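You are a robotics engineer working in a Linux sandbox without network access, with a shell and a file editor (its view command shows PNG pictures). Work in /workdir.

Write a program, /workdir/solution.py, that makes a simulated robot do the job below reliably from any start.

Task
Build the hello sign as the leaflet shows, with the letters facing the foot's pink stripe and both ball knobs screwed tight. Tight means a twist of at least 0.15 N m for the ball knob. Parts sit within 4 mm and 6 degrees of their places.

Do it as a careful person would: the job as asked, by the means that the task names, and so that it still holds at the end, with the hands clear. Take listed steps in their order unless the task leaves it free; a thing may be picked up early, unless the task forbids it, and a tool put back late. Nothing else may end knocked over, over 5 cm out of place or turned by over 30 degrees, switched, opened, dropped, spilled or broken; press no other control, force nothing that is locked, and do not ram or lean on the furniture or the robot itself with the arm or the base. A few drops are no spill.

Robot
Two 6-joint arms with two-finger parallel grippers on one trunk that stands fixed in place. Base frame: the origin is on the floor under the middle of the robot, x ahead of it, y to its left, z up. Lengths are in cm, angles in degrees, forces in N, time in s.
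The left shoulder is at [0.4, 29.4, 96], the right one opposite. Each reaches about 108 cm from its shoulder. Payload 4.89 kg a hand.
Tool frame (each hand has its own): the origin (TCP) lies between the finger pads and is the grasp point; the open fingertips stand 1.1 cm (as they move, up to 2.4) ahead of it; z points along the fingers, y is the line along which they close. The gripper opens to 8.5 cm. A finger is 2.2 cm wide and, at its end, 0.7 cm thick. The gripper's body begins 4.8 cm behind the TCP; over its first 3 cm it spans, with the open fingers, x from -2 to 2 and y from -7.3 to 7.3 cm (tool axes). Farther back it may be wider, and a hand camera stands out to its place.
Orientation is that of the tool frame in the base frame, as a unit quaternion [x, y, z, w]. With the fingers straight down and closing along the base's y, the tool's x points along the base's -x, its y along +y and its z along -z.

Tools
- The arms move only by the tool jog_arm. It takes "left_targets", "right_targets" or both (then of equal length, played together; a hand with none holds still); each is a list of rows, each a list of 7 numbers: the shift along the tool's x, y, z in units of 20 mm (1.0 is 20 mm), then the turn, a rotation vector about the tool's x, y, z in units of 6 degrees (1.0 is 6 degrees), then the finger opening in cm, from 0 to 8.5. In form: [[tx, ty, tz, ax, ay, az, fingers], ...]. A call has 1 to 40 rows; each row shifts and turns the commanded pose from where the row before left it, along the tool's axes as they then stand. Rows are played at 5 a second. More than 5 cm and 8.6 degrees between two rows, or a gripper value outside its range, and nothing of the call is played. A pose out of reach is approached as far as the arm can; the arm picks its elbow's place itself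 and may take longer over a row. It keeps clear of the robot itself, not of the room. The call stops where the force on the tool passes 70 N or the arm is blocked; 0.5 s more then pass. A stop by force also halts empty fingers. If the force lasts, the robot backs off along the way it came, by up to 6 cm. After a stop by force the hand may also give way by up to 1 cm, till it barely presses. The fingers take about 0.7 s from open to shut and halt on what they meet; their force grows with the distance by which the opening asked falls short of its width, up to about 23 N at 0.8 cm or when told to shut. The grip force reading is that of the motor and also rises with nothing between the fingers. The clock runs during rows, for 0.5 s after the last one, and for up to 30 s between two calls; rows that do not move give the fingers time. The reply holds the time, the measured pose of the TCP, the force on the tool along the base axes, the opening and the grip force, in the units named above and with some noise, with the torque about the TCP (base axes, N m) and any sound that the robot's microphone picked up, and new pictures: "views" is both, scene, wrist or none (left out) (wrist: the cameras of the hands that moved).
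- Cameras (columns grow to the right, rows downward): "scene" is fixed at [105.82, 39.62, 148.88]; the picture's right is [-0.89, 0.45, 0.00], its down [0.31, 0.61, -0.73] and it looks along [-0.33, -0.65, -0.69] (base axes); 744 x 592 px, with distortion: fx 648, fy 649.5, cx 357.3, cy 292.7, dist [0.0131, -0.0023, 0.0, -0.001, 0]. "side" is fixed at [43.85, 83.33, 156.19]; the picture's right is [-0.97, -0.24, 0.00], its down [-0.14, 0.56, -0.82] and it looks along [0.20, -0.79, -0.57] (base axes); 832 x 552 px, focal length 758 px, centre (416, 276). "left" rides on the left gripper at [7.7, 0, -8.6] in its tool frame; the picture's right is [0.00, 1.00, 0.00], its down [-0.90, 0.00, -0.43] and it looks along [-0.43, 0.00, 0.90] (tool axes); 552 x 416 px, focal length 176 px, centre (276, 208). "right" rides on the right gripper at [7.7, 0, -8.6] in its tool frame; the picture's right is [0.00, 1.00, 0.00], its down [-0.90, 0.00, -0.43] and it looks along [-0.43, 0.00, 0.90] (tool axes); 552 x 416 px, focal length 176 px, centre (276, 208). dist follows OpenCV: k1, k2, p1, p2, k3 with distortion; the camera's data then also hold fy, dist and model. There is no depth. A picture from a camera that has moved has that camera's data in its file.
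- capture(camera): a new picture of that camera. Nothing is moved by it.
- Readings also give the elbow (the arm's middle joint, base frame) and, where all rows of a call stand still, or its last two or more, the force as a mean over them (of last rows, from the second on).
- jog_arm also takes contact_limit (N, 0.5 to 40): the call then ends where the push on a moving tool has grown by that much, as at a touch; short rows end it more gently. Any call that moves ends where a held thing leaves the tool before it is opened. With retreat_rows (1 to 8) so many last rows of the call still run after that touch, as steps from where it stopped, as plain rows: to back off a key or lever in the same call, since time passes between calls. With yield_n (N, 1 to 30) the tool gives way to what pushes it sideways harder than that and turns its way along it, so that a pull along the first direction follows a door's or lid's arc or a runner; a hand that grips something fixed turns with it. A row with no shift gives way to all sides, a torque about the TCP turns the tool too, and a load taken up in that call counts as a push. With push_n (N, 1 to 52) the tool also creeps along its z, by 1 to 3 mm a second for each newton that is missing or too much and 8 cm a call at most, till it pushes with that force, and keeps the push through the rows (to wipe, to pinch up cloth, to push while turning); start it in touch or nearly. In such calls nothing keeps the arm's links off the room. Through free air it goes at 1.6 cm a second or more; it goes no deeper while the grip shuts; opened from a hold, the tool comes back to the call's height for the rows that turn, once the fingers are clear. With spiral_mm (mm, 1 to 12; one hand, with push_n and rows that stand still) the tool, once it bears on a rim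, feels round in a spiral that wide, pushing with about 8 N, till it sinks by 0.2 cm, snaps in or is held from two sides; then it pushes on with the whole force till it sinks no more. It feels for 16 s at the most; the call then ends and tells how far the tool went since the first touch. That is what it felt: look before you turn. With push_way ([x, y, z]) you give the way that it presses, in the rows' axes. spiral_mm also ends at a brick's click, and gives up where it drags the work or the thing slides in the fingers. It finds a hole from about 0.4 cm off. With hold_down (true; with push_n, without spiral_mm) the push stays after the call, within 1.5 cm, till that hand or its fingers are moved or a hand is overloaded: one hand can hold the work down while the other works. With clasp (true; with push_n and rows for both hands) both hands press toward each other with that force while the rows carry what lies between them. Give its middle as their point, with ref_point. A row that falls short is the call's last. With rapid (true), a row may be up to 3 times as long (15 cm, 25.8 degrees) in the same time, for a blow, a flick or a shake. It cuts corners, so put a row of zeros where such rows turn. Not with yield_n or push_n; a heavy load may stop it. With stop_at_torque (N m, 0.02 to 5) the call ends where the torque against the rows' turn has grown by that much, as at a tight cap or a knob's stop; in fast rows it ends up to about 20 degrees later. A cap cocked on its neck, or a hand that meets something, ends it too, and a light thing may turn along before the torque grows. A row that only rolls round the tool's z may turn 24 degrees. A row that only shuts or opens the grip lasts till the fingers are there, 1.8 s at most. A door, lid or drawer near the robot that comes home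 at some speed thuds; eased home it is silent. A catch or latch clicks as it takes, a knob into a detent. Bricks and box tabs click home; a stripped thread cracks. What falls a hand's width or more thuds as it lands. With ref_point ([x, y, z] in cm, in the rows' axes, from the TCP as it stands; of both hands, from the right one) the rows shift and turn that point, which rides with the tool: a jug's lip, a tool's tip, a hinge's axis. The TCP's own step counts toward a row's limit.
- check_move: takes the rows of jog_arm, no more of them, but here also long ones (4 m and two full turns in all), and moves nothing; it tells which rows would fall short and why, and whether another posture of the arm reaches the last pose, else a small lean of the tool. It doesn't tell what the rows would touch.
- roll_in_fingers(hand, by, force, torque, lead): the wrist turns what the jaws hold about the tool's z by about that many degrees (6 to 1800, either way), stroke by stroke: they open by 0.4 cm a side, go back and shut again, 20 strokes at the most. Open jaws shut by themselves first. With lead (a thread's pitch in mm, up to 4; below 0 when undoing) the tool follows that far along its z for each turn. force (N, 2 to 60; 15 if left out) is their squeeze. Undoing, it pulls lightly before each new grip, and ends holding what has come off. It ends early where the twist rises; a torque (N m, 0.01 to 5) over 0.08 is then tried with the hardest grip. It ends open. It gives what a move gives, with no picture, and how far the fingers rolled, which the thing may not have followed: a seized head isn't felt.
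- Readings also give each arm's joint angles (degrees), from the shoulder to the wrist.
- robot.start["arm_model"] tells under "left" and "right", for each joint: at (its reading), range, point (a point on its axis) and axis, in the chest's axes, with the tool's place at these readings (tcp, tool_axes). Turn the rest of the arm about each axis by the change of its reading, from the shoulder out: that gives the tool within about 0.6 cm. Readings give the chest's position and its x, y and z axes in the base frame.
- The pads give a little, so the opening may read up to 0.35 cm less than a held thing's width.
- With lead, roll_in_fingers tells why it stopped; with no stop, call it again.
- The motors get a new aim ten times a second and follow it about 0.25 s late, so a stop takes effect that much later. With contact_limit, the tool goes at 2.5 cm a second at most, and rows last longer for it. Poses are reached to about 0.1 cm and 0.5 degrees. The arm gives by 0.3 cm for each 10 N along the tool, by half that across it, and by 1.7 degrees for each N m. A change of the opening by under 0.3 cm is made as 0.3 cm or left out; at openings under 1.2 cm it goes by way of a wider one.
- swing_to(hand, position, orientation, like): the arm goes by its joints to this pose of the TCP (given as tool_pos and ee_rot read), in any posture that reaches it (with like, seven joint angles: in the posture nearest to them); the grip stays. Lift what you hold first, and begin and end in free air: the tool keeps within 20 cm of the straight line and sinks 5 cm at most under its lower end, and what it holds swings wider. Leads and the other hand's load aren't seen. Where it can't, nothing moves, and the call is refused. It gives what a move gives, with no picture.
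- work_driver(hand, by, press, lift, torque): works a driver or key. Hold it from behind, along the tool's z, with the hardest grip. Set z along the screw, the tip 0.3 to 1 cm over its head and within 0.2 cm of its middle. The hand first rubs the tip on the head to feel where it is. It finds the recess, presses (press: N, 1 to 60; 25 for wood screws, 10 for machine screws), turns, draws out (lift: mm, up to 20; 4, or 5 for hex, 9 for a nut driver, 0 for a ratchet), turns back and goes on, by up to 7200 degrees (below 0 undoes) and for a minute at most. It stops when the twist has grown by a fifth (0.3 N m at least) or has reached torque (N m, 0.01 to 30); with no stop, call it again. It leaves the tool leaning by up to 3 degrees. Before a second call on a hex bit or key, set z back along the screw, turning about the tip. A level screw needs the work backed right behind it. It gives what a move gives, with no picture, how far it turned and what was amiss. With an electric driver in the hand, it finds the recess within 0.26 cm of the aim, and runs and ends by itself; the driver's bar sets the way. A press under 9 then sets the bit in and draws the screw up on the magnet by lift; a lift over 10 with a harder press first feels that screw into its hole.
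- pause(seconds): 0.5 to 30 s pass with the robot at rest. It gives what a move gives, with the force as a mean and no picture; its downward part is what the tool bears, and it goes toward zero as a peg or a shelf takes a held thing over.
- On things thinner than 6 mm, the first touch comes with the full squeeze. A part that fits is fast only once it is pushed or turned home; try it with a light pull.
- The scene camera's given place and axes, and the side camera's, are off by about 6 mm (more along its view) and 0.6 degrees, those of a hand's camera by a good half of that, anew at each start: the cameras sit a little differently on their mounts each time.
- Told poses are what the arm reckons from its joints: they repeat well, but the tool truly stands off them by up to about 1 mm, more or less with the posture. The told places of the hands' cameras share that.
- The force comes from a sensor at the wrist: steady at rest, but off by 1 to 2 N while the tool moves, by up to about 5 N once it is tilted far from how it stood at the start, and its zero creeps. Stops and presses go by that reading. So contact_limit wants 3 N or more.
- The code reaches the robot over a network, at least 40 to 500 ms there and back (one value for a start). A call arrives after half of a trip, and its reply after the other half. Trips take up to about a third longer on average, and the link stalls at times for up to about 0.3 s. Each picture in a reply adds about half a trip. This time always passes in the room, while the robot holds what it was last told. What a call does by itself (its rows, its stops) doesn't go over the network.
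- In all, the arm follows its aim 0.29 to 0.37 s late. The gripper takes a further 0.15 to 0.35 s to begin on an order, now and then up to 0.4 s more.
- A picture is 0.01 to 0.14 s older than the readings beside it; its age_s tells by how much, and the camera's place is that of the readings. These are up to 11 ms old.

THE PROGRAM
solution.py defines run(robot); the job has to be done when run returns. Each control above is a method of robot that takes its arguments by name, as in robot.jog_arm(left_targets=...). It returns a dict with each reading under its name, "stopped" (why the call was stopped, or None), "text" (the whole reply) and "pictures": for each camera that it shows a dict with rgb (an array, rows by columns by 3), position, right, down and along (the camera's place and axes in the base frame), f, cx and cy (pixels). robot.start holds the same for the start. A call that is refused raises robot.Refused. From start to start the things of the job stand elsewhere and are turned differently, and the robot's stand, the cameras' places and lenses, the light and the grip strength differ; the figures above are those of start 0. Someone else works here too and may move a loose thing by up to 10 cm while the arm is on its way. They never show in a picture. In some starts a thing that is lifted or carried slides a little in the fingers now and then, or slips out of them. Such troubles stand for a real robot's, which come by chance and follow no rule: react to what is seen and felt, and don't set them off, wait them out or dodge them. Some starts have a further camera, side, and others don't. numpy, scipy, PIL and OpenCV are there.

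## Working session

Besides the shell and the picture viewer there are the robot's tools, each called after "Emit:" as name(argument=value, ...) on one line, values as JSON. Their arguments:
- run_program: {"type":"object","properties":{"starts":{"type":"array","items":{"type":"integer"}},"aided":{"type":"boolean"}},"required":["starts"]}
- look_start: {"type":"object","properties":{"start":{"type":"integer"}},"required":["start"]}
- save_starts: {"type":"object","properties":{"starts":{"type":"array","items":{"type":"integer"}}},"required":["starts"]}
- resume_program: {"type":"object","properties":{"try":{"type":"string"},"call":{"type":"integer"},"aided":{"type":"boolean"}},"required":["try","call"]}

Start 0 reads:
t: 0.0
left_tool_pos: [59.79, 3.2, 102.05]
left_ee_rot: [0.0, 1.0, 0.0, 0.0]
left_contact_force: [0.0, 0.0, 0.0]
left_wrist_torque: [0.0, 0.0, 0.0]
left_finger_gap: 8.53
left_grasp_force: 0.0
left_joint angles: [24.1, 23.2, 0.0, 79.8, 103.0, 90.0, 24.1]
left_elbow: [20.99, 34.5, 135.11]
right_tool_pos: [45.05, -46.49, 102.43]
right_ee_rot: [0.001, 1.0, 0.0, -0.001]
right_contact_force: [0.0, 0.0, 0.0]
right_wrist_torque: [0.0, 0.0, 0.0]
right_finger_gap: 8.53
right_grasp_force: 0.1
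right_joint angles: [-26.5, -14.7, 0.0, 120.2, 105.4, 90.0, -26.4]
right_elbow: [-3.39, -36.62, 137.09]
chest position: [-0.0, 0.03, 95.99]
chest axes: [[1.0, 0.0, 0.0], [0.0, 1.0, 0.0], [0.0, 0.0, 1.0]]
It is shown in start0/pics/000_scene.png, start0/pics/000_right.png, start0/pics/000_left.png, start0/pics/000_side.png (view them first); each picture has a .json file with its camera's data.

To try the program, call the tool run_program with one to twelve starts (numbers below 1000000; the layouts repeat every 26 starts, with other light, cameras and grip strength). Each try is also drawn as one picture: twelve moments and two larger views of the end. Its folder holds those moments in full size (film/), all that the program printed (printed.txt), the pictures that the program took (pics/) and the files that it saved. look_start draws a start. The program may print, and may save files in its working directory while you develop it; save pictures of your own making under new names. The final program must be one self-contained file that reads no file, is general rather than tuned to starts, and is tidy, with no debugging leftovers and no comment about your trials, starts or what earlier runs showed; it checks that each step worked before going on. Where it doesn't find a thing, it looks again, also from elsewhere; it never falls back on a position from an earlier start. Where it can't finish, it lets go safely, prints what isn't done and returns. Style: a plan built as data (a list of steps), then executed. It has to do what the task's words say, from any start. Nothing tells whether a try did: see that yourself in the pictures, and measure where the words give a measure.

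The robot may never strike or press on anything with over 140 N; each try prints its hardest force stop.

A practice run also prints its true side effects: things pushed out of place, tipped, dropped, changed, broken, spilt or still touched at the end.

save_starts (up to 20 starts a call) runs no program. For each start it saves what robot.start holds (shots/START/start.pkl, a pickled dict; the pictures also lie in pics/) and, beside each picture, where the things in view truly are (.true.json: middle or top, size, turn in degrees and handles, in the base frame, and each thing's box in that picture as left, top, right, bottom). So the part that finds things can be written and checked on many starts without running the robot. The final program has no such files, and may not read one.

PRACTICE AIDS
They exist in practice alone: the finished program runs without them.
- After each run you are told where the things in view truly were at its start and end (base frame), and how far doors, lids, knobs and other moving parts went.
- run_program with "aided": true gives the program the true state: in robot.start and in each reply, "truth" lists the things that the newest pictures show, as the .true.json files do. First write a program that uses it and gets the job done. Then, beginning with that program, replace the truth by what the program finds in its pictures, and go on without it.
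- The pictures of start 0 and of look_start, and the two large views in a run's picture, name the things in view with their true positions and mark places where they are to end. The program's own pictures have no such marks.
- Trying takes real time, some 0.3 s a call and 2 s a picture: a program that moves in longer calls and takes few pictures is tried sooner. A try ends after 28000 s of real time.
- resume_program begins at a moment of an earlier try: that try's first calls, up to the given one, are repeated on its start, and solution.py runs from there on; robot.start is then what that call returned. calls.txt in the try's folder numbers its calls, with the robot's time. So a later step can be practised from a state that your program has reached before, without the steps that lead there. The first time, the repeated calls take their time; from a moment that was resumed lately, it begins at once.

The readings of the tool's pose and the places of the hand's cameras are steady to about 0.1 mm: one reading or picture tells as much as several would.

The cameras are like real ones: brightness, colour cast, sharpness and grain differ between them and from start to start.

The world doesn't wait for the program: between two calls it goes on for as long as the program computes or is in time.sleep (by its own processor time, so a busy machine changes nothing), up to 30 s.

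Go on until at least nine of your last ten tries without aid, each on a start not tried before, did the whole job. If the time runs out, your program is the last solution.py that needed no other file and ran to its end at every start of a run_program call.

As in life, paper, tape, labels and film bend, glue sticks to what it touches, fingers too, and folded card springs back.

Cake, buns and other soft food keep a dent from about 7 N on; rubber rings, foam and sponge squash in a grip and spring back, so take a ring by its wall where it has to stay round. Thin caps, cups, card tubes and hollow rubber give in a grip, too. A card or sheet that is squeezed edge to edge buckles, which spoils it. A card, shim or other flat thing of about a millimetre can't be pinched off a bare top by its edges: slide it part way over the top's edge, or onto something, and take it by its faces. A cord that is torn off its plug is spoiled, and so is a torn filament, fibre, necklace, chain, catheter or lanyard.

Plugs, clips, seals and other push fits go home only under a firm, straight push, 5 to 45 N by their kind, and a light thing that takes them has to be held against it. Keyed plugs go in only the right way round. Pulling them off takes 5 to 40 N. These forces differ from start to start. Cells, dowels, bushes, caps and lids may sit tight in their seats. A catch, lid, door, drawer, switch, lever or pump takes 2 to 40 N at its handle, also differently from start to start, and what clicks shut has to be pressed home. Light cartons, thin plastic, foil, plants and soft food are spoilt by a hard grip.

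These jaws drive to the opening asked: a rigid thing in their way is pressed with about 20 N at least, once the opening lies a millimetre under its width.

```bash
cd /workdir; ls -laR . | head -50; cat start0/pics/*.json; nproc; free -g; python3 -V
```

```text
.:
total 16
drwxr-xr-x  4 agent agent 4096 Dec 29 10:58 .
drwxr-xr-x 22 root  root  4096 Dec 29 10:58 ..
drwxr-xr-x  2 agent agent 4096 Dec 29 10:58 pics
drwxr-xr-x  3 agent agent 4096 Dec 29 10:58 start0

./pics:
total 8
drwxr-xr-x 2 agent agent 4096 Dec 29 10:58 .
drwxr-xr-x 4 agent agent 4096 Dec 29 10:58 ..

./start0:
total 12
drwxr-xr-x 3 agent agent 4096 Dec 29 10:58 .
drwxr-xr-x 4 agent agent 4096 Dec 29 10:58 ..
drwxr-xr-x 2 agent agent 4096 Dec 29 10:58 pics

./start0/pics:
total 1992
drwxr-xr-x 2 agent agent   4096 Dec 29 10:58 .
drwxr-xr-x 3 agent agent   4096 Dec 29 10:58 ..
-rw-r--r-- 1 agent agent    193 Jan  1  1970 000_left.json
-rw-r--r-- 1 agent agent 374295 Jan  1  1970 000_left.png
-rw-r--r-- 1 agent agent    194 Jan  1  1970 000_right.json
-rw-r--r-- 1 agent agent 286704 Jan  1  1970 000_right.png
-rw-r--r-- 1 agent agent    272 Jan  1  1970 000_scene.json
-rw-r--r-- 1 agent agent 679694 Jan  1  1970 000_scene.png
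-rw-r--r-- 1 agent agent    197 Jan  1  1970 000_side.json
-rw-r--r-- 1 agent agent 671186 Jan  1  1970 000_side.png
{"position": [51.91, 3.21, 110.5], "right": [0.0018, 1.0, -0.0008], "down": [0.9028, -0.0012, 0.4301], "along": [0.4301, -0.0015, -0.9028], "f": 176.4, "cx": 276.0, "cy": 208.0, "age_s": 0.047}{"position": [37.32, -46.45, 111.07], "right": [0.0022, 1.0, -0.0007], "down": [0.9033, -0.0016, 0.429], "along": [0.429, -0.0016, -0.9033], "f": 176.4, "cx": 276.0, "cy": 208.0, "age_s": 0.032}{"position": [105.82, 39.62, 148.88], "right": [-0.8939, 0.4483, 0.0], "down": [0.3073, 0.6126, -0.7282], "along": [-0.3265, -0.6509, -0.6854], "f": 648.0, "cx": 357.3, "cy": 292.7, "fy": 649.5, "dist": [0.0131, -0.0023, 0.0, -0.001, 0], "model": "radial", "age_s": 0.025}{"position": [43.85, 83.33, 156.19], "right": [-0.9696, -0.2447, 0.0], "down": [-0.1405, 0.5568, -0.8187], "along": [0.2003, -0.7938, -0.5743], "f": 758.3, "cx": 416.0, "cy": 276.0, "age_s": 0.022}2
               total        used        free      shared  buff/cache   available
Mem:               3           0           3           0           0           3
Swap:              0           0           0
Python 3.13.15
```

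View /workdir/start0/pics/000_scene.png

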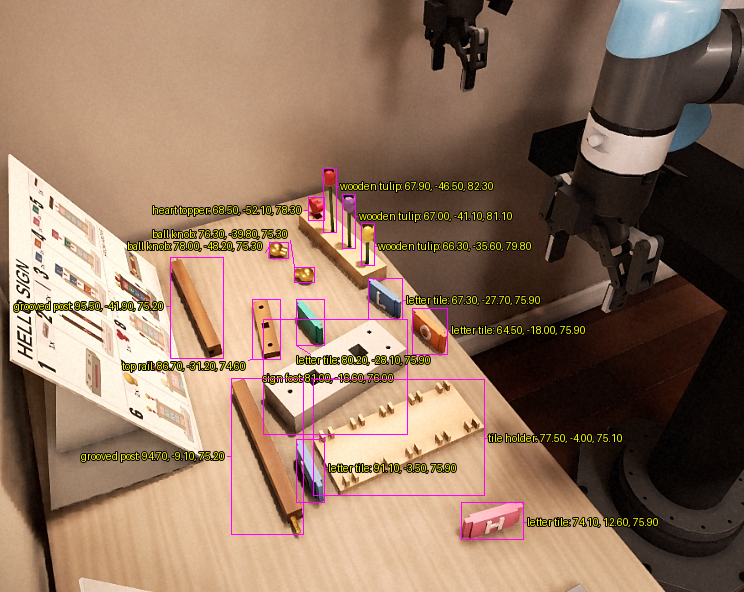

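View /workdir/start0/pics/000_side.png

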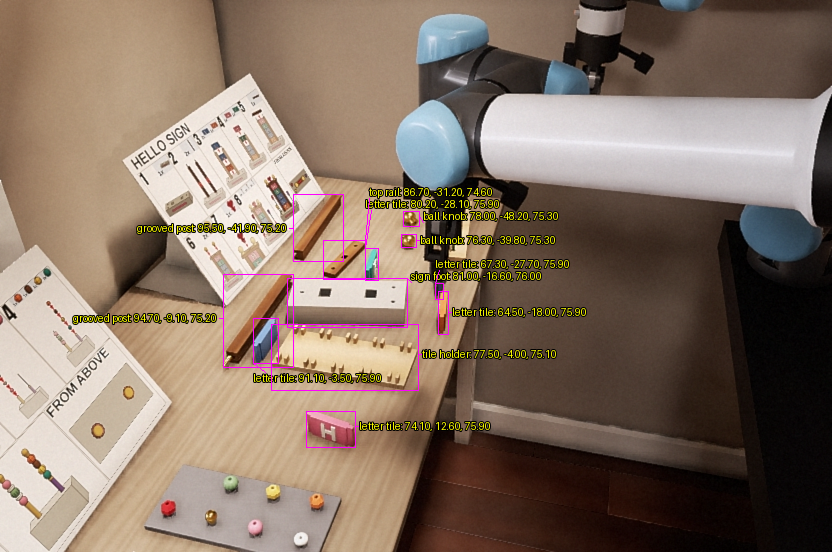

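View /workdir/start0/pics/000_left.png

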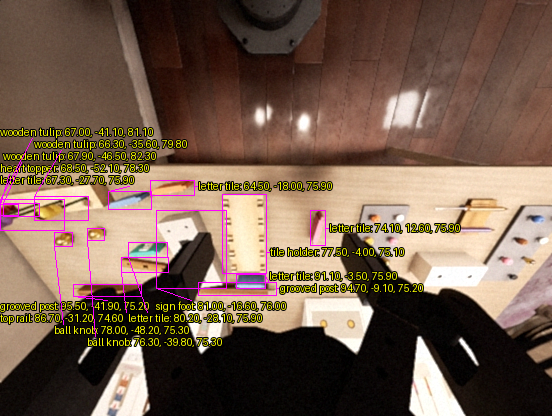

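View /workdir/start0/pics/000_right.png

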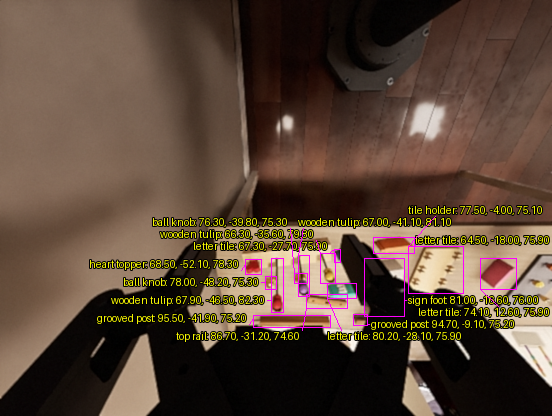

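Emit:
save_starts(starts=[0,1,2,3,4,5,6,7,8,9,10,11,12])

```text
shots/0: start.pkl, pics/000_scene.true.json, pics/000_right.true.json, pics/000_left.true.json, pics/000_side.true.json
shots/1: start.pkl, pics/000_scene.true.json, pics/000_right.true.json, pics/000_left.true.json, pics/000_side.true.json
shots/2: start.pkl, pics/000_scene.true.json, pics/000_right.true.json, pics/000_left.true.json, pics/000_side.true.json
shots/3: start.pkl, pics/000_scene.true.json, pics/000_right.true.json, pics/000_left.true.json, pics/000_side.true.json
shots/4: start.pkl, pics/000_scene.true.json, pics/000_right.true.json, pics/000_left.true.json, pics/000_side.true.json
shots/5: start.pkl, pics/000_scene.true.json, pics/000_right.true.json, pics/000_left.true.json, pics/000_side.true.json
shots/6: start.pkl, pics/000_scene.true.json, pics/000_right.true.json, pics/000_left.true.json, pics/000_side.true.json
shots/7: start.pkl, pics/000_scene.true.json, pics/000_right.true.json, pics/000_left.true.json, pics/000_side.true.json
shots/8: start.pkl, pics/000_scene.true.json, pics/000_right.true.json, pics/000_left.true.json, pics/000_side.true.json
shots/9: start.pkl, pics/000_scene.true.json, pics/000_right.true.json, pics/000_left.true.json, pics/000_side.true.json
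shots/10: start.pkl, pics/000_scene.true.json, pics/000_right.true.json, pics/000_left.true.json, pics/000_side.true.json
shots/11: start.pkl, pics/000_scene.true.json, pics/000_right.true.json, pics/000_left.true.json, pics/000_side.true.json
shots/12: start.pkl, pics/000_scene.true.json, pics/000_right.true.json, pics/000_left.true.json, pics/000_side.true.json
```

Emit:
save_starts(starts=[13,14,15,16,17,18,19,20,21,22,23,24,25])

```text
shots/13: start.pkl, pics/000_scene.true.json, pics/000_right.true.json, pics/000_left.true.json, pics/000_side.true.json
shots/14: start.pkl, pics/000_scene.true.json, pics/000_right.true.json, pics/000_left.true.json, pics/000_side.true.json
shots/15: start.pkl, pics/000_scene.true.json, pics/000_right.true.json, pics/000_left.true.json, pics/000_side.true.json
shots/16: start.pkl, pics/000_scene.true.json, pics/000_right.true.json, pics/000_left.true.json, pics/000_side.true.json
shots/17: start.pkl, pics/000_scene.true.json, pics/000_right.true.json, pics/000_left.true.json, pics/000_side.true.json
shots/18: start.pkl, pics/000_scene.true.json, pics/000_right.true.json, pics/000_left.true.json, pics/000_side.true.json
shots/19: start.pkl, pics/000_scene.true.json, pics/000_right.true.json, pics/000_left.true.json, pics/000_side.true.json
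shots/20: start.pkl, pics/000_scene.true.json, pics/000_right.true.json, pics/000_left.true.json, pics/000_side.true.json
shots/21: start.pkl, pics/000_scene.true.json, pics/000_right.true.json, pics/000_left.true.json, pics/000_side.true.json
shots/22: start.pkl, pics/000_scene.true.json, pics/000_right.true.json, pics/000_left.true.json, pics/000_side.true.json
shots/23: start.pkl, pics/000_scene.true.json, pics/000_right.true.json, pics/000_left.true.json, pics/000_side.true.json
shots/24: start.pkl, pics/000_scene.true.json, pics/000_right.true.json, pics/000_left.true.json, pics/000_side.true.json
shots/25: start.pkl, pics/000_scene.true.json, pics/000_right.true.json, pics/000_left.true.json, pics/000_side.true.json
```

```bash
cd /workdir; ls -R shots/0; cat shots/0/pics/000_scene.true.json; python3 -c "
import pickle,numpy as np
s=pickle.load(open('shots/0/start.pkl','rb'))
for k,v in s.items():
    if k=='pictures':
        for c,p in v.items(): print(c,{a:(b.shape if a=='rgb' else b) for a,b in p.items()})
    else: print(k,v)
"; pip list 2>/dev/null
```

```text
shots/0:
pics
start.pkl

shots/0/pics:
000_left.json
000_left.png
000_left.true.json
000_right.json
000_right.png
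000_right.true.json
000_scene.json
000_scene.png
000_scene.true.json
000_side.json
000_side.png
000_side.true.json
{"time_s": 0.0, "things": [{"name": "sign foot", "centre": [81.0, -16.6, 76.0], "size": [20.0, 8.0, 4.0], "yaw": 12.0, "tilt": 0, "foot_top_z": [74.0, 78.0], "box": [263, 319, 407, 434]}, {"name": "grooved post", "centre": [94.7, -9.1, 75.2], "size": [2.0, 2.4, 24.7], "yaw": 179.0, "tilt": 90, "foot_top_z": [74.0, 76.4], "box": [231, 378, 303, 534]}, {"name": "grooved post", "centre": [95.5, -41.9, 75.2], "size": [2.0, 2.4, 24.7], "yaw": 0.0, "tilt": 90, "foot_top_z": [74.0, 76.4], "box": [170, 257, 223, 358]}, {"name": "letter tile", "centre": [64.5, -18.0, 75.9], "size": [7.4, 1.4, 3.8], "yaw": 99.0, "tilt": 0, "foot_top_z": [74.0, 77.8], "box": [412, 308, 447, 354]}, {"name": "letter tile", "centre": [67.3, -27.7, 75.9], "size": [7.4, 1.4, 3.8], "yaw": 105.0, "tilt": 0, "foot_top_z": [74.0, 77.8], "box": [368, 278, 402, 319]}, {"name": "letter tile", "centre": [91.1, -3.5, 75.9], "size": [7.4, 1.4, 3.8], "yaw": 89.0, "tilt": 0, "foot_top_z": [74.0, 77.8], "box": [296, 439, 324, 502]}, {"name": "letter tile", "centre": [80.2, -28.1, 75.9], "size": [7.4, 1.4, 3.8], "yaw": -84.0, "tilt": 0, "foot_top_z": [74.0, 77.8], "box": [296, 299, 324, 345]}, {"name": "letter tile", "centre": [74.1, 12.6, 75.9], "size": [7.4, 1.4, 3.8], "yaw": 170.0, "tilt": 0, "foot_top_z": [74.0, 77.8], "box": [461, 502, 523, 539]}, {"name": "top rail", "centre": [86.7, -31.2, 74.6], "size": [12.0, 2.6, 1.2], "yaw": 79.0, "tilt": 0, "foot_top_z": [74.0, 75.2], "box": [252, 299, 280, 359]}, {"name": "heart topper", "centre": [68.5, -52.1, 78.3], "size": [3.6, 1.4, 4.5], "yaw": -82.0, "tilt": 0, "foot_top_z": [76.1, 80.6], "box": [308, 197, 324, 220]}, {"name": "wooden tulip", "centre":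 [67.9, -46.5, 82.3], "size": [2.4, 2.4, 15.4], "yaw": -82.0, "tilt": 1, "foot_top_z": [74.6, 90.0], "box": [323, 168, 336, 232]}, {"name": "wooden tulip", "centre": [66.3, -35.6, 79.8], "size": [2.4, 2.4, 10.4], "yaw": -82.0, "tilt": 0, "foot_top_z": [74.6, 85.0], "box": [361, 223, 374, 265]}, {"name": "wooden tulip", "centre": [67.0, -41.1, 81.1], "size": [2.4, 2.4, 12.9], "yaw": -82.0, "tilt": 1, "foot_top_z": [74.6, 87.5], "box": [342, 194, 355, 248]}, {"name": "ball knob", "centre": [78.0, -48.2, 75.3], "size": [2.7, 2.7, 3.2], "yaw": 141.0, "tilt": 75, "foot_top_z": [73.6, 77.0], "box": [269, 242, 288, 258]}, {"name": "ball knob", "centre": [76.3, -39.8, 75.3], "size": [2.7, 2.7, 3.2], "yaw": -51.0, "tilt": 75, "foot_top_z": [73.6, 77.0], "box": [294, 267, 314, 282]}, {"name": "tile holder", "centre": [77.5, -4.0, 75.1], "size": [8.8, 22.0, 2.3], "yaw": -90.0, "tilt": 0, "foot_top_z": [74.0, 76.3], "box": [313, 379, 484, 495]}]}stopped None
text t: 0.0
left_tool_pos: [59.79, 3.2, 102.05]
left_ee_rot: [0.0, 1.0, 0.0, 0.0]
left_contact_force: [0.0, 0.0, 0.0]
left_wrist_torque: [0.0, 0.0, 0.0]
left_finger_gap: 8.53
left_grasp_force: 0.0
left_joint angles: [24.1, 23.2, 0.0, 79.8, 103.0, 90.0, 24.1]
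left_elbow: [20.99, 34.5, 135.11]
right_tool_pos: [45.05, -46.49, 102.43]
right_ee_rot: [0.001, 1.0, 0.0, -0.001]
right_contact_force: [0.0, 0.0, 0.0]
right_wrist_torque: [0.0, 0.0, 0.0]
right_finger_gap: 8.53
right_grasp_force: 0.1
right_joint angles: [-26.5, -14.7, 0.0, 120.2, 105.4, 90.0, -26.4]
right_elbow: [-3.39, -36.62, 137.09]
chest position: [-0.0, 0.03, 95.99]
chest axes: [[1.0, 0.0, 0.0], [0.0, 1.0, 0.0], [0.0, 0.0, 1.0]]
t 0.0
left_tool_pos [59.79, 3.2, 102.05]
left_ee_rot [0.0, 1.0, 0.0, 0.0]
left_contact_force [0.0, 0.0, 0.0]
left_wrist_torque [0.0, 0.0, 0.0]
left_finger_gap 8.53
left_grasp_force 0.0
left_joint angles [24.1, 23.2, 0.0, 79.8, 103.0, 90.0, 24.1]
left_elbow [20.99, 34.5, 135.11]
right_tool_pos [45.05, -46.49, 102.43]
right_ee_rot [0.001, 1.0, 0.0, -0.001]
right_contact_force [0.0, 0.0, 0.0]
right_wrist_torque [0.0, 0.0, 0.0]
right_finger_gap 8.53
right_grasp_force 0.1
right_joint angles [-26.5, -14.7, 0.0, 120.2, 105.4, 90.0, -26.4]
right_elbow [-3.39, -36.62, 137.09]
chest position [-0.0, 0.03, 95.99]
chest axes [[1.0, 0.0, 0.0], [0.0, 1.0, 0.0], [0.0, 0.0, 1.0]]
scene {'position': array([105.82,  39.62, 148.88]), 'right': array([-0.8939,  0.4483,  0.    ]), 'down': array([ 0.3073,  0.6126, -0.7282]), 'along': array([-0.3265, -0.6509, -0.6854]), 'f': 648.0, 'cx': 357.3, 'cy': 292.7, 'fy': 649.5, 'dist': array([ 0.0131, -0.0023,  0.    , -0.001 ,  0.    ]), 'model': 'radial', 'age_s': 0.025, 'rgb': (592, 744, 3)}
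right {'position': array([ 37.32, -46.45, 111.07]), 'right': array([ 2.2e-03,  1.0e+00, -7.0e-04]), 'down': array([ 0.9033, -0.0016,  0.429 ]), 'along': array([ 0.429 , -0.0016, -0.9033]), 'f': 176.4, 'cx': 276.0, 'cy': 208.0, 'age_s': 0.032, 'rgb': (416, 552, 3)}
left {'position': array([ 51.91,   3.21, 110.5 ]), 'right': array([ 1.8e-03,  1.0e+00, -8.0e-04]), 'down': array([ 0.9028, -0.0012,  0.4301]), 'along': array([ 0.4301, -0.0015, -0.9028]), 'f': 176.4, 'cx': 276.0, 'cy': 208.0, 'age_s': 0.047, 'rgb': (416, 552, 3)}
side {'position': array([ 43.85,  83.33, 156.19]), 'right': array([-0.9696, -0.2447,  0.    ]), 'down': array([-0.1405,  0.5568, -0.8187]), 'along': array([ 0.2003, -0.7938, -0.5743]), 'f': 758.3, 'cx': 416.0, 'cy': 276.0, 'age_s': 0.022, 'rgb': (552, 832, 3)}
arm_model {'left': {'at': [24.15, 23.21, 0.0, 79.77, 102.99, 89.98, 24.1], 'range': [[-170.0, 170.0], [-95.0, 112.0], [0.0, 0.0], [2.0, 164.0], [-66.0, 273.0], [-170.0, 170.0], [-175.0, 175.0]], 'point': [[6.0, 42.0, 0.0], [0.35, 29.41, 0.0], [0.35, 29.41, 0.0], [21.0, 34.51, 39.06], [55.85, 18.88, 30.25], [50.66, 7.29, 30.25], [59.78, 3.2, 20.26]], 'axis': [[0.0, 0.0, -1.0], [0.4091, 0.9125, 0.0], [0.0, 0.0, 0.0], [0.4091, 0.9125, 0.0], [-0.4091, -0.9125, 0.0], [0.9125, -0.4091, 0.0002], [0.0, 0.0005, 1.0]], 'slides': [False, False, False, False, False, False, False], 'tcp': [59.78, 3.19, 6.05], 'tool_axes': [[-1.0, 0.0008, 0.0], [0.0008, 1.0, -0.0005], [0.0, -0.0005, -1.0]]}, 'right': {'at': [-26.46, -14.73, 0.0, 120.21, 105.43, 90.02, -26.38], 'range': [[-170.0, 170.0], [-95.0, 112.0], [0.0, 0.0], [2.0, 164.0], [-66.0, 273.0], [-170.0, 170.0], [-175.0, 175.0]], 'point': [[6.0, -42.0, 0.0], [12.15, -29.65, 0.0], [12.15, -29.65, 0.0], [-3.36, -36.56, 41.1], [30.46, -53.39, 30.64], [36.12, -42.02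, 30.64], [45.06, -46.48, 20.63]], 'axis': [[0.0, 0.0, 1.0], [0.4455, 0.8953, 0.0], [0.0, 0.0, 0.0], [0.4455, 0.8953, 0.0], [-0.4455, -0.8953, 0.0], [-0.8953, 0.4455, 0.0009], [-0.0009, 0.0, -1.0]], 'slides': [False, False, False, False, False, False, False], 'tcp': [45.05, -46.48, 6.43], 'tool_axes': [[-1.0, 0.0014, 0.0009], [0.0014, 1.0, 0.0], [-0.0009, 0.0, -1.0]]}}
```

```bash
cd /workdir; python3 -c "
import cv2,scipy,numpy,PIL; print(cv2.__version__,scipy.__version__,numpy.__version__,PIL.__version__)
import importlib
for m in ['torch','sklearn','matplotlib','numba','mujoco','skimage','jax']:
    try: importlib.import_module(m); print(m,'ok')
    except Exception as e: print(m,'no')
"; which gcc g++ cc; mkdir -p v; python3 -c "
import cv2,numpy as np,pickle
s=pickle.load(open('shots/0/start.pkl','rb'))
im=s['pictures']['side']['rgb'][:,:,::-1]
cv2.imwrite('v/a.png',cv2.resize(im[60:320,110:340],None,fx=4.5,fy=4.5,interpolation=cv2.INTER_CUBIC))
im=s['pictures']['scene']['rgb'][:,:,::-1]
cv2.imwrite('v/b.png',cv2.resize(im[150:560,150:540],None,fx=3,fy=3,interpolation=cv2.INTER_CUBIC))
ims=[]
import json
for i in range(26):
    s=pickle.load(open(f'shots/{i}/start.pkl','rb'))
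    print(i,list(s['pictures']),s['left_tool_pos'],s['right_tool_pos'],s['chest position'],s['pictures']['scene']['position'],s['pictures']['scene']['rgb'].shape,s['pictures']['left']['rgb'].shape,s['pictures']['left']['f'],s['pictures']['right']['f'])
    ims.append(cv2.resize(s['pictures']['scene']['rgb'][:,:,::-1],(640,500)))
ims.append(ims[0]*0)
for k in range(3):
    cv2.imwrite(f'v/m{k}.png',np.vstack([np.hstack(ims[k*9+r*3:k*9+r*3+3]) for r in range(3)]))
"
```

```text
4.12.0 1.16.1 2.3.5 12.3.0
torch no
sklearn no
matplotlib no
numba no
mujoco ok
skimage no
jax no
0 ['scene', 'right', 'left', 'side'] [59.79, 3.2, 102.05] [45.05, -46.49, 102.43] [-0.0, 0.03, 95.99] [105.82  39.62 148.88] (592, 744, 3) (416, 552, 3) 176.4 176.4
1 ['scene', 'right', 'left', 'side'] [55.98, 3.8, 107.76] [38.49, -40.8, 108.58] [-0.01, -0.0, 95.99] [120.74  39.51 184.35] (592, 744, 3) (416, 552, 3) 176.4 176.4
2 ['scene', 'right', 'left', 'side'] [55.88, 3.6, 106.53] [58.1, -55.03, 102.43] [-0.01, 0.01, 96.01] [ 94.4   20.62 161.4 ] (592, 744, 3) (416, 552, 3) 176.4 176.4
3 ['scene', 'right', 'left', 'side'] [46.7, -8.19, 102.3] [32.78, -45.51, 110.57] [0.0, 0.01, 96.01] [ 44.22  22.03 164.75] (592, 744, 3) (416, 552, 3) 176.4 176.4
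4 ['scene', 'right', 'left', 'side'] [47.27, 3.63, 110.34] [58.62, -41.8, 109.19] [0.0, -0.0, 95.99] [110.9   29.41 156.87] (592, 744, 3) (416, 552, 3) 176.4 176.4
5 ['scene', 'right', 'left', 'side'] [45.24, 52.04, 101.82] [47.22, 4.21, 108.9] [-0.02, -0.0, 96.0] [ 34.81 131.55 170.34] (592, 744, 3) (416, 552, 3) 176.4 176.4
6 ['scene', 'right', 'left', 'side'] [55.72, 6.41, 101.88] [50.54, -49.5, 105.09] [0.01, 0.01, 96.01] [116.05  29.04 150.56] (592, 744, 3) (416, 552, 3) 176.4 176.4
7 ['scene', 'right', 'left', 'side'] [55.81, 5.02, 102.21] [62.53, -49.65, 111.1] [0.01, 0.01, 96.0] [113.12  32.43 145.99] (592, 744, 3) (416, 552, 3) 176.4 176.4
8 ['scene', 'right', 'left', 'side'] [55.13, 9.85, 107.63] [44.38, -42.28, 102.38] [-0.01, -0.0, 96.0] [117.18  39.3  145.3 ] (592, 744, 3) (416, 552, 3) 176.4 176.4
9 ['scene', 'right', 'left', 'side'] [55.93, 4.01, 103.91] [53.78, -42.84, 105.44] [-0.0, -0.0, 96.0] [110.46  34.04 150.1 ] (592, 744, 3) (416, 552, 3) 176.4 176.4
10 ['scene', 'right', 'left', 'side'] [55.25, 9.65, 104.66] [55.4, -41.43, 107.97] [-0.03, 0.03, 96.01] [ 56.28  46.74 138.68] (592, 744, 3) (416, 552, 3) 176.4 176.4
11 ['scene', 'right', 'left', 'side'] [46.92, -6.85, 108.22] [36.33, -47.02, 106.17] [-0.01, -0.01, 96.03] [ 54.22  29.12 157.5 ] (592, 744, 3) (416, 552, 3) 176.4 176.4
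12 ['scene', 'right', 'left', 'side'] [55.3, 8.75, 104.53] [51.98, -37.02, 100.79] [-0.01, 0.02, 95.99] [103.66  44.98 146.63] (592, 744, 3) (416, 552, 3) 176.4 176.4
13 ['scene', 'right', 'left', 'side'] [63.23, 3.08, 101.45] [41.86, -37.27, 111.67] [-0.0, 0.0, 95.99] [104.94  32.96 144.65] (592, 744, 3) (416, 552, 3) 176.4 176.4
14 ['scene', 'right', 'left', 'side'] [55.79, 5.14, 107.62] [42.96, -36.0, 103.24] [-0.02, 0.01, 96.0] [ 54.31  37.71 160.4 ] (592, 744, 3) (416, 552, 3) 176.4 176.4
15 ['scene', 'right', 'left', 'side'] [55.8, 5.25, 106.65] [43.09, -46.23, 101.53] [-0.0, 0.01, 95.98] [125.63  19.07 155.8 ] (592, 744, 3) (416, 552, 3) 176.4 176.4
16 ['scene', 'right', 'left', 'side'] [60.34, 16.53, 102.45] [55.11, -37.09, 103.83] [0.01, 0.0, 96.01] [ 96.86  49.91 195.13] (592, 744, 3) (416, 552, 3) 176.4 176.4
17 ['scene', 'right', 'left', 'side'] [54.98, 11.12, 108.06] [51.61, -40.36, 108.38] [0.01, -0.02, 95.99] [104.28  32.4  161.  ] (592, 744, 3) (416, 552, 3) 176.4 176.4
18 ['scene', 'right', 'left', 'side'] [55.86, -4.38, 102.38] [30.86, -77.31, 103.19] [-0.03, 0.01, 96.0] [ 53.53   6.97 166.13] (592, 744, 3) (416, 552, 3) 176.4 176.4
19 ['scene', 'right', 'left', 'side'] [56.07, 0.19, 106.55] [50.64, -51.52, 105.15] [0.01, -0.01, 96.01] [ 98.64  24.69 159.39] (592, 744, 3) (416, 552, 3) 176.4 176.4
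20 ['scene', 'right', 'left', 'side'] [56.09, -1.23, 107.49] [42.06, -37.04, 100.95] [0.0, -0.01, 95.98] [102.67  41.32 147.17] (592, 744, 3) (416, 552, 3) 176.4 176.4
21 ['scene', 'right', 'left', 'side'] [44.71, 50.32, 107.05] [47.38, 2.14, 110.62] [0.01, 0.0, 96.0] [ 62.31  88.09 164.28] (592, 744, 3) (416, 552, 3) 176.4 176.4
22 ['scene', 'right', 'left', 'side'] [45.72, 47.52, 105.83] [46.61, 8.68, 102.02] [0.0, -0.0, 96.0] [-15.9   60.82 139.83] (592, 744, 3) (416, 552, 3) 176.4 176.4
23 ['scene', 'right', 'left', 'side'] [47.37, 2.45, 111.75] [52.81, -50.89, 102.99] [-0.01, -0.01, 95.98] [ 83.71  52.96 137.31] (592, 744, 3) (416, 552, 3) 176.4 176.4
24 ['scene', 'right', 'left', 'side'] [55.7, 5.61, 102.74] [38.94, -40.3, 106.59] [-0.01, -0.01, 96.0] [ 53.49  36.63 158.71] (592, 744, 3) (416, 552, 3) 176.4 176.4
25 ['scene', 'right', 'left', 'side'] [47.25, 3.94, 111.31] [41.65, -37.49, 105.56] [-0.0, -0.02, 96.02] [ 52.43  39.78 154.13] (592, 744, 3) (416, 552, 3) 176.4 176.4which: no gcc in (/usr/local/sbin:/usr/local/bin:/usr/sbin:/usr/bin:/sbin:/bin)
which: no g++ in (/usr/local/sbin:/usr/local/bin:/usr/sbin:/usr/bin:/sbin:/bin)
which: no cc in (/usr/local/sbin:/usr/local/bin:/usr/sbin:/usr/bin:/sbin:/bin)
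```

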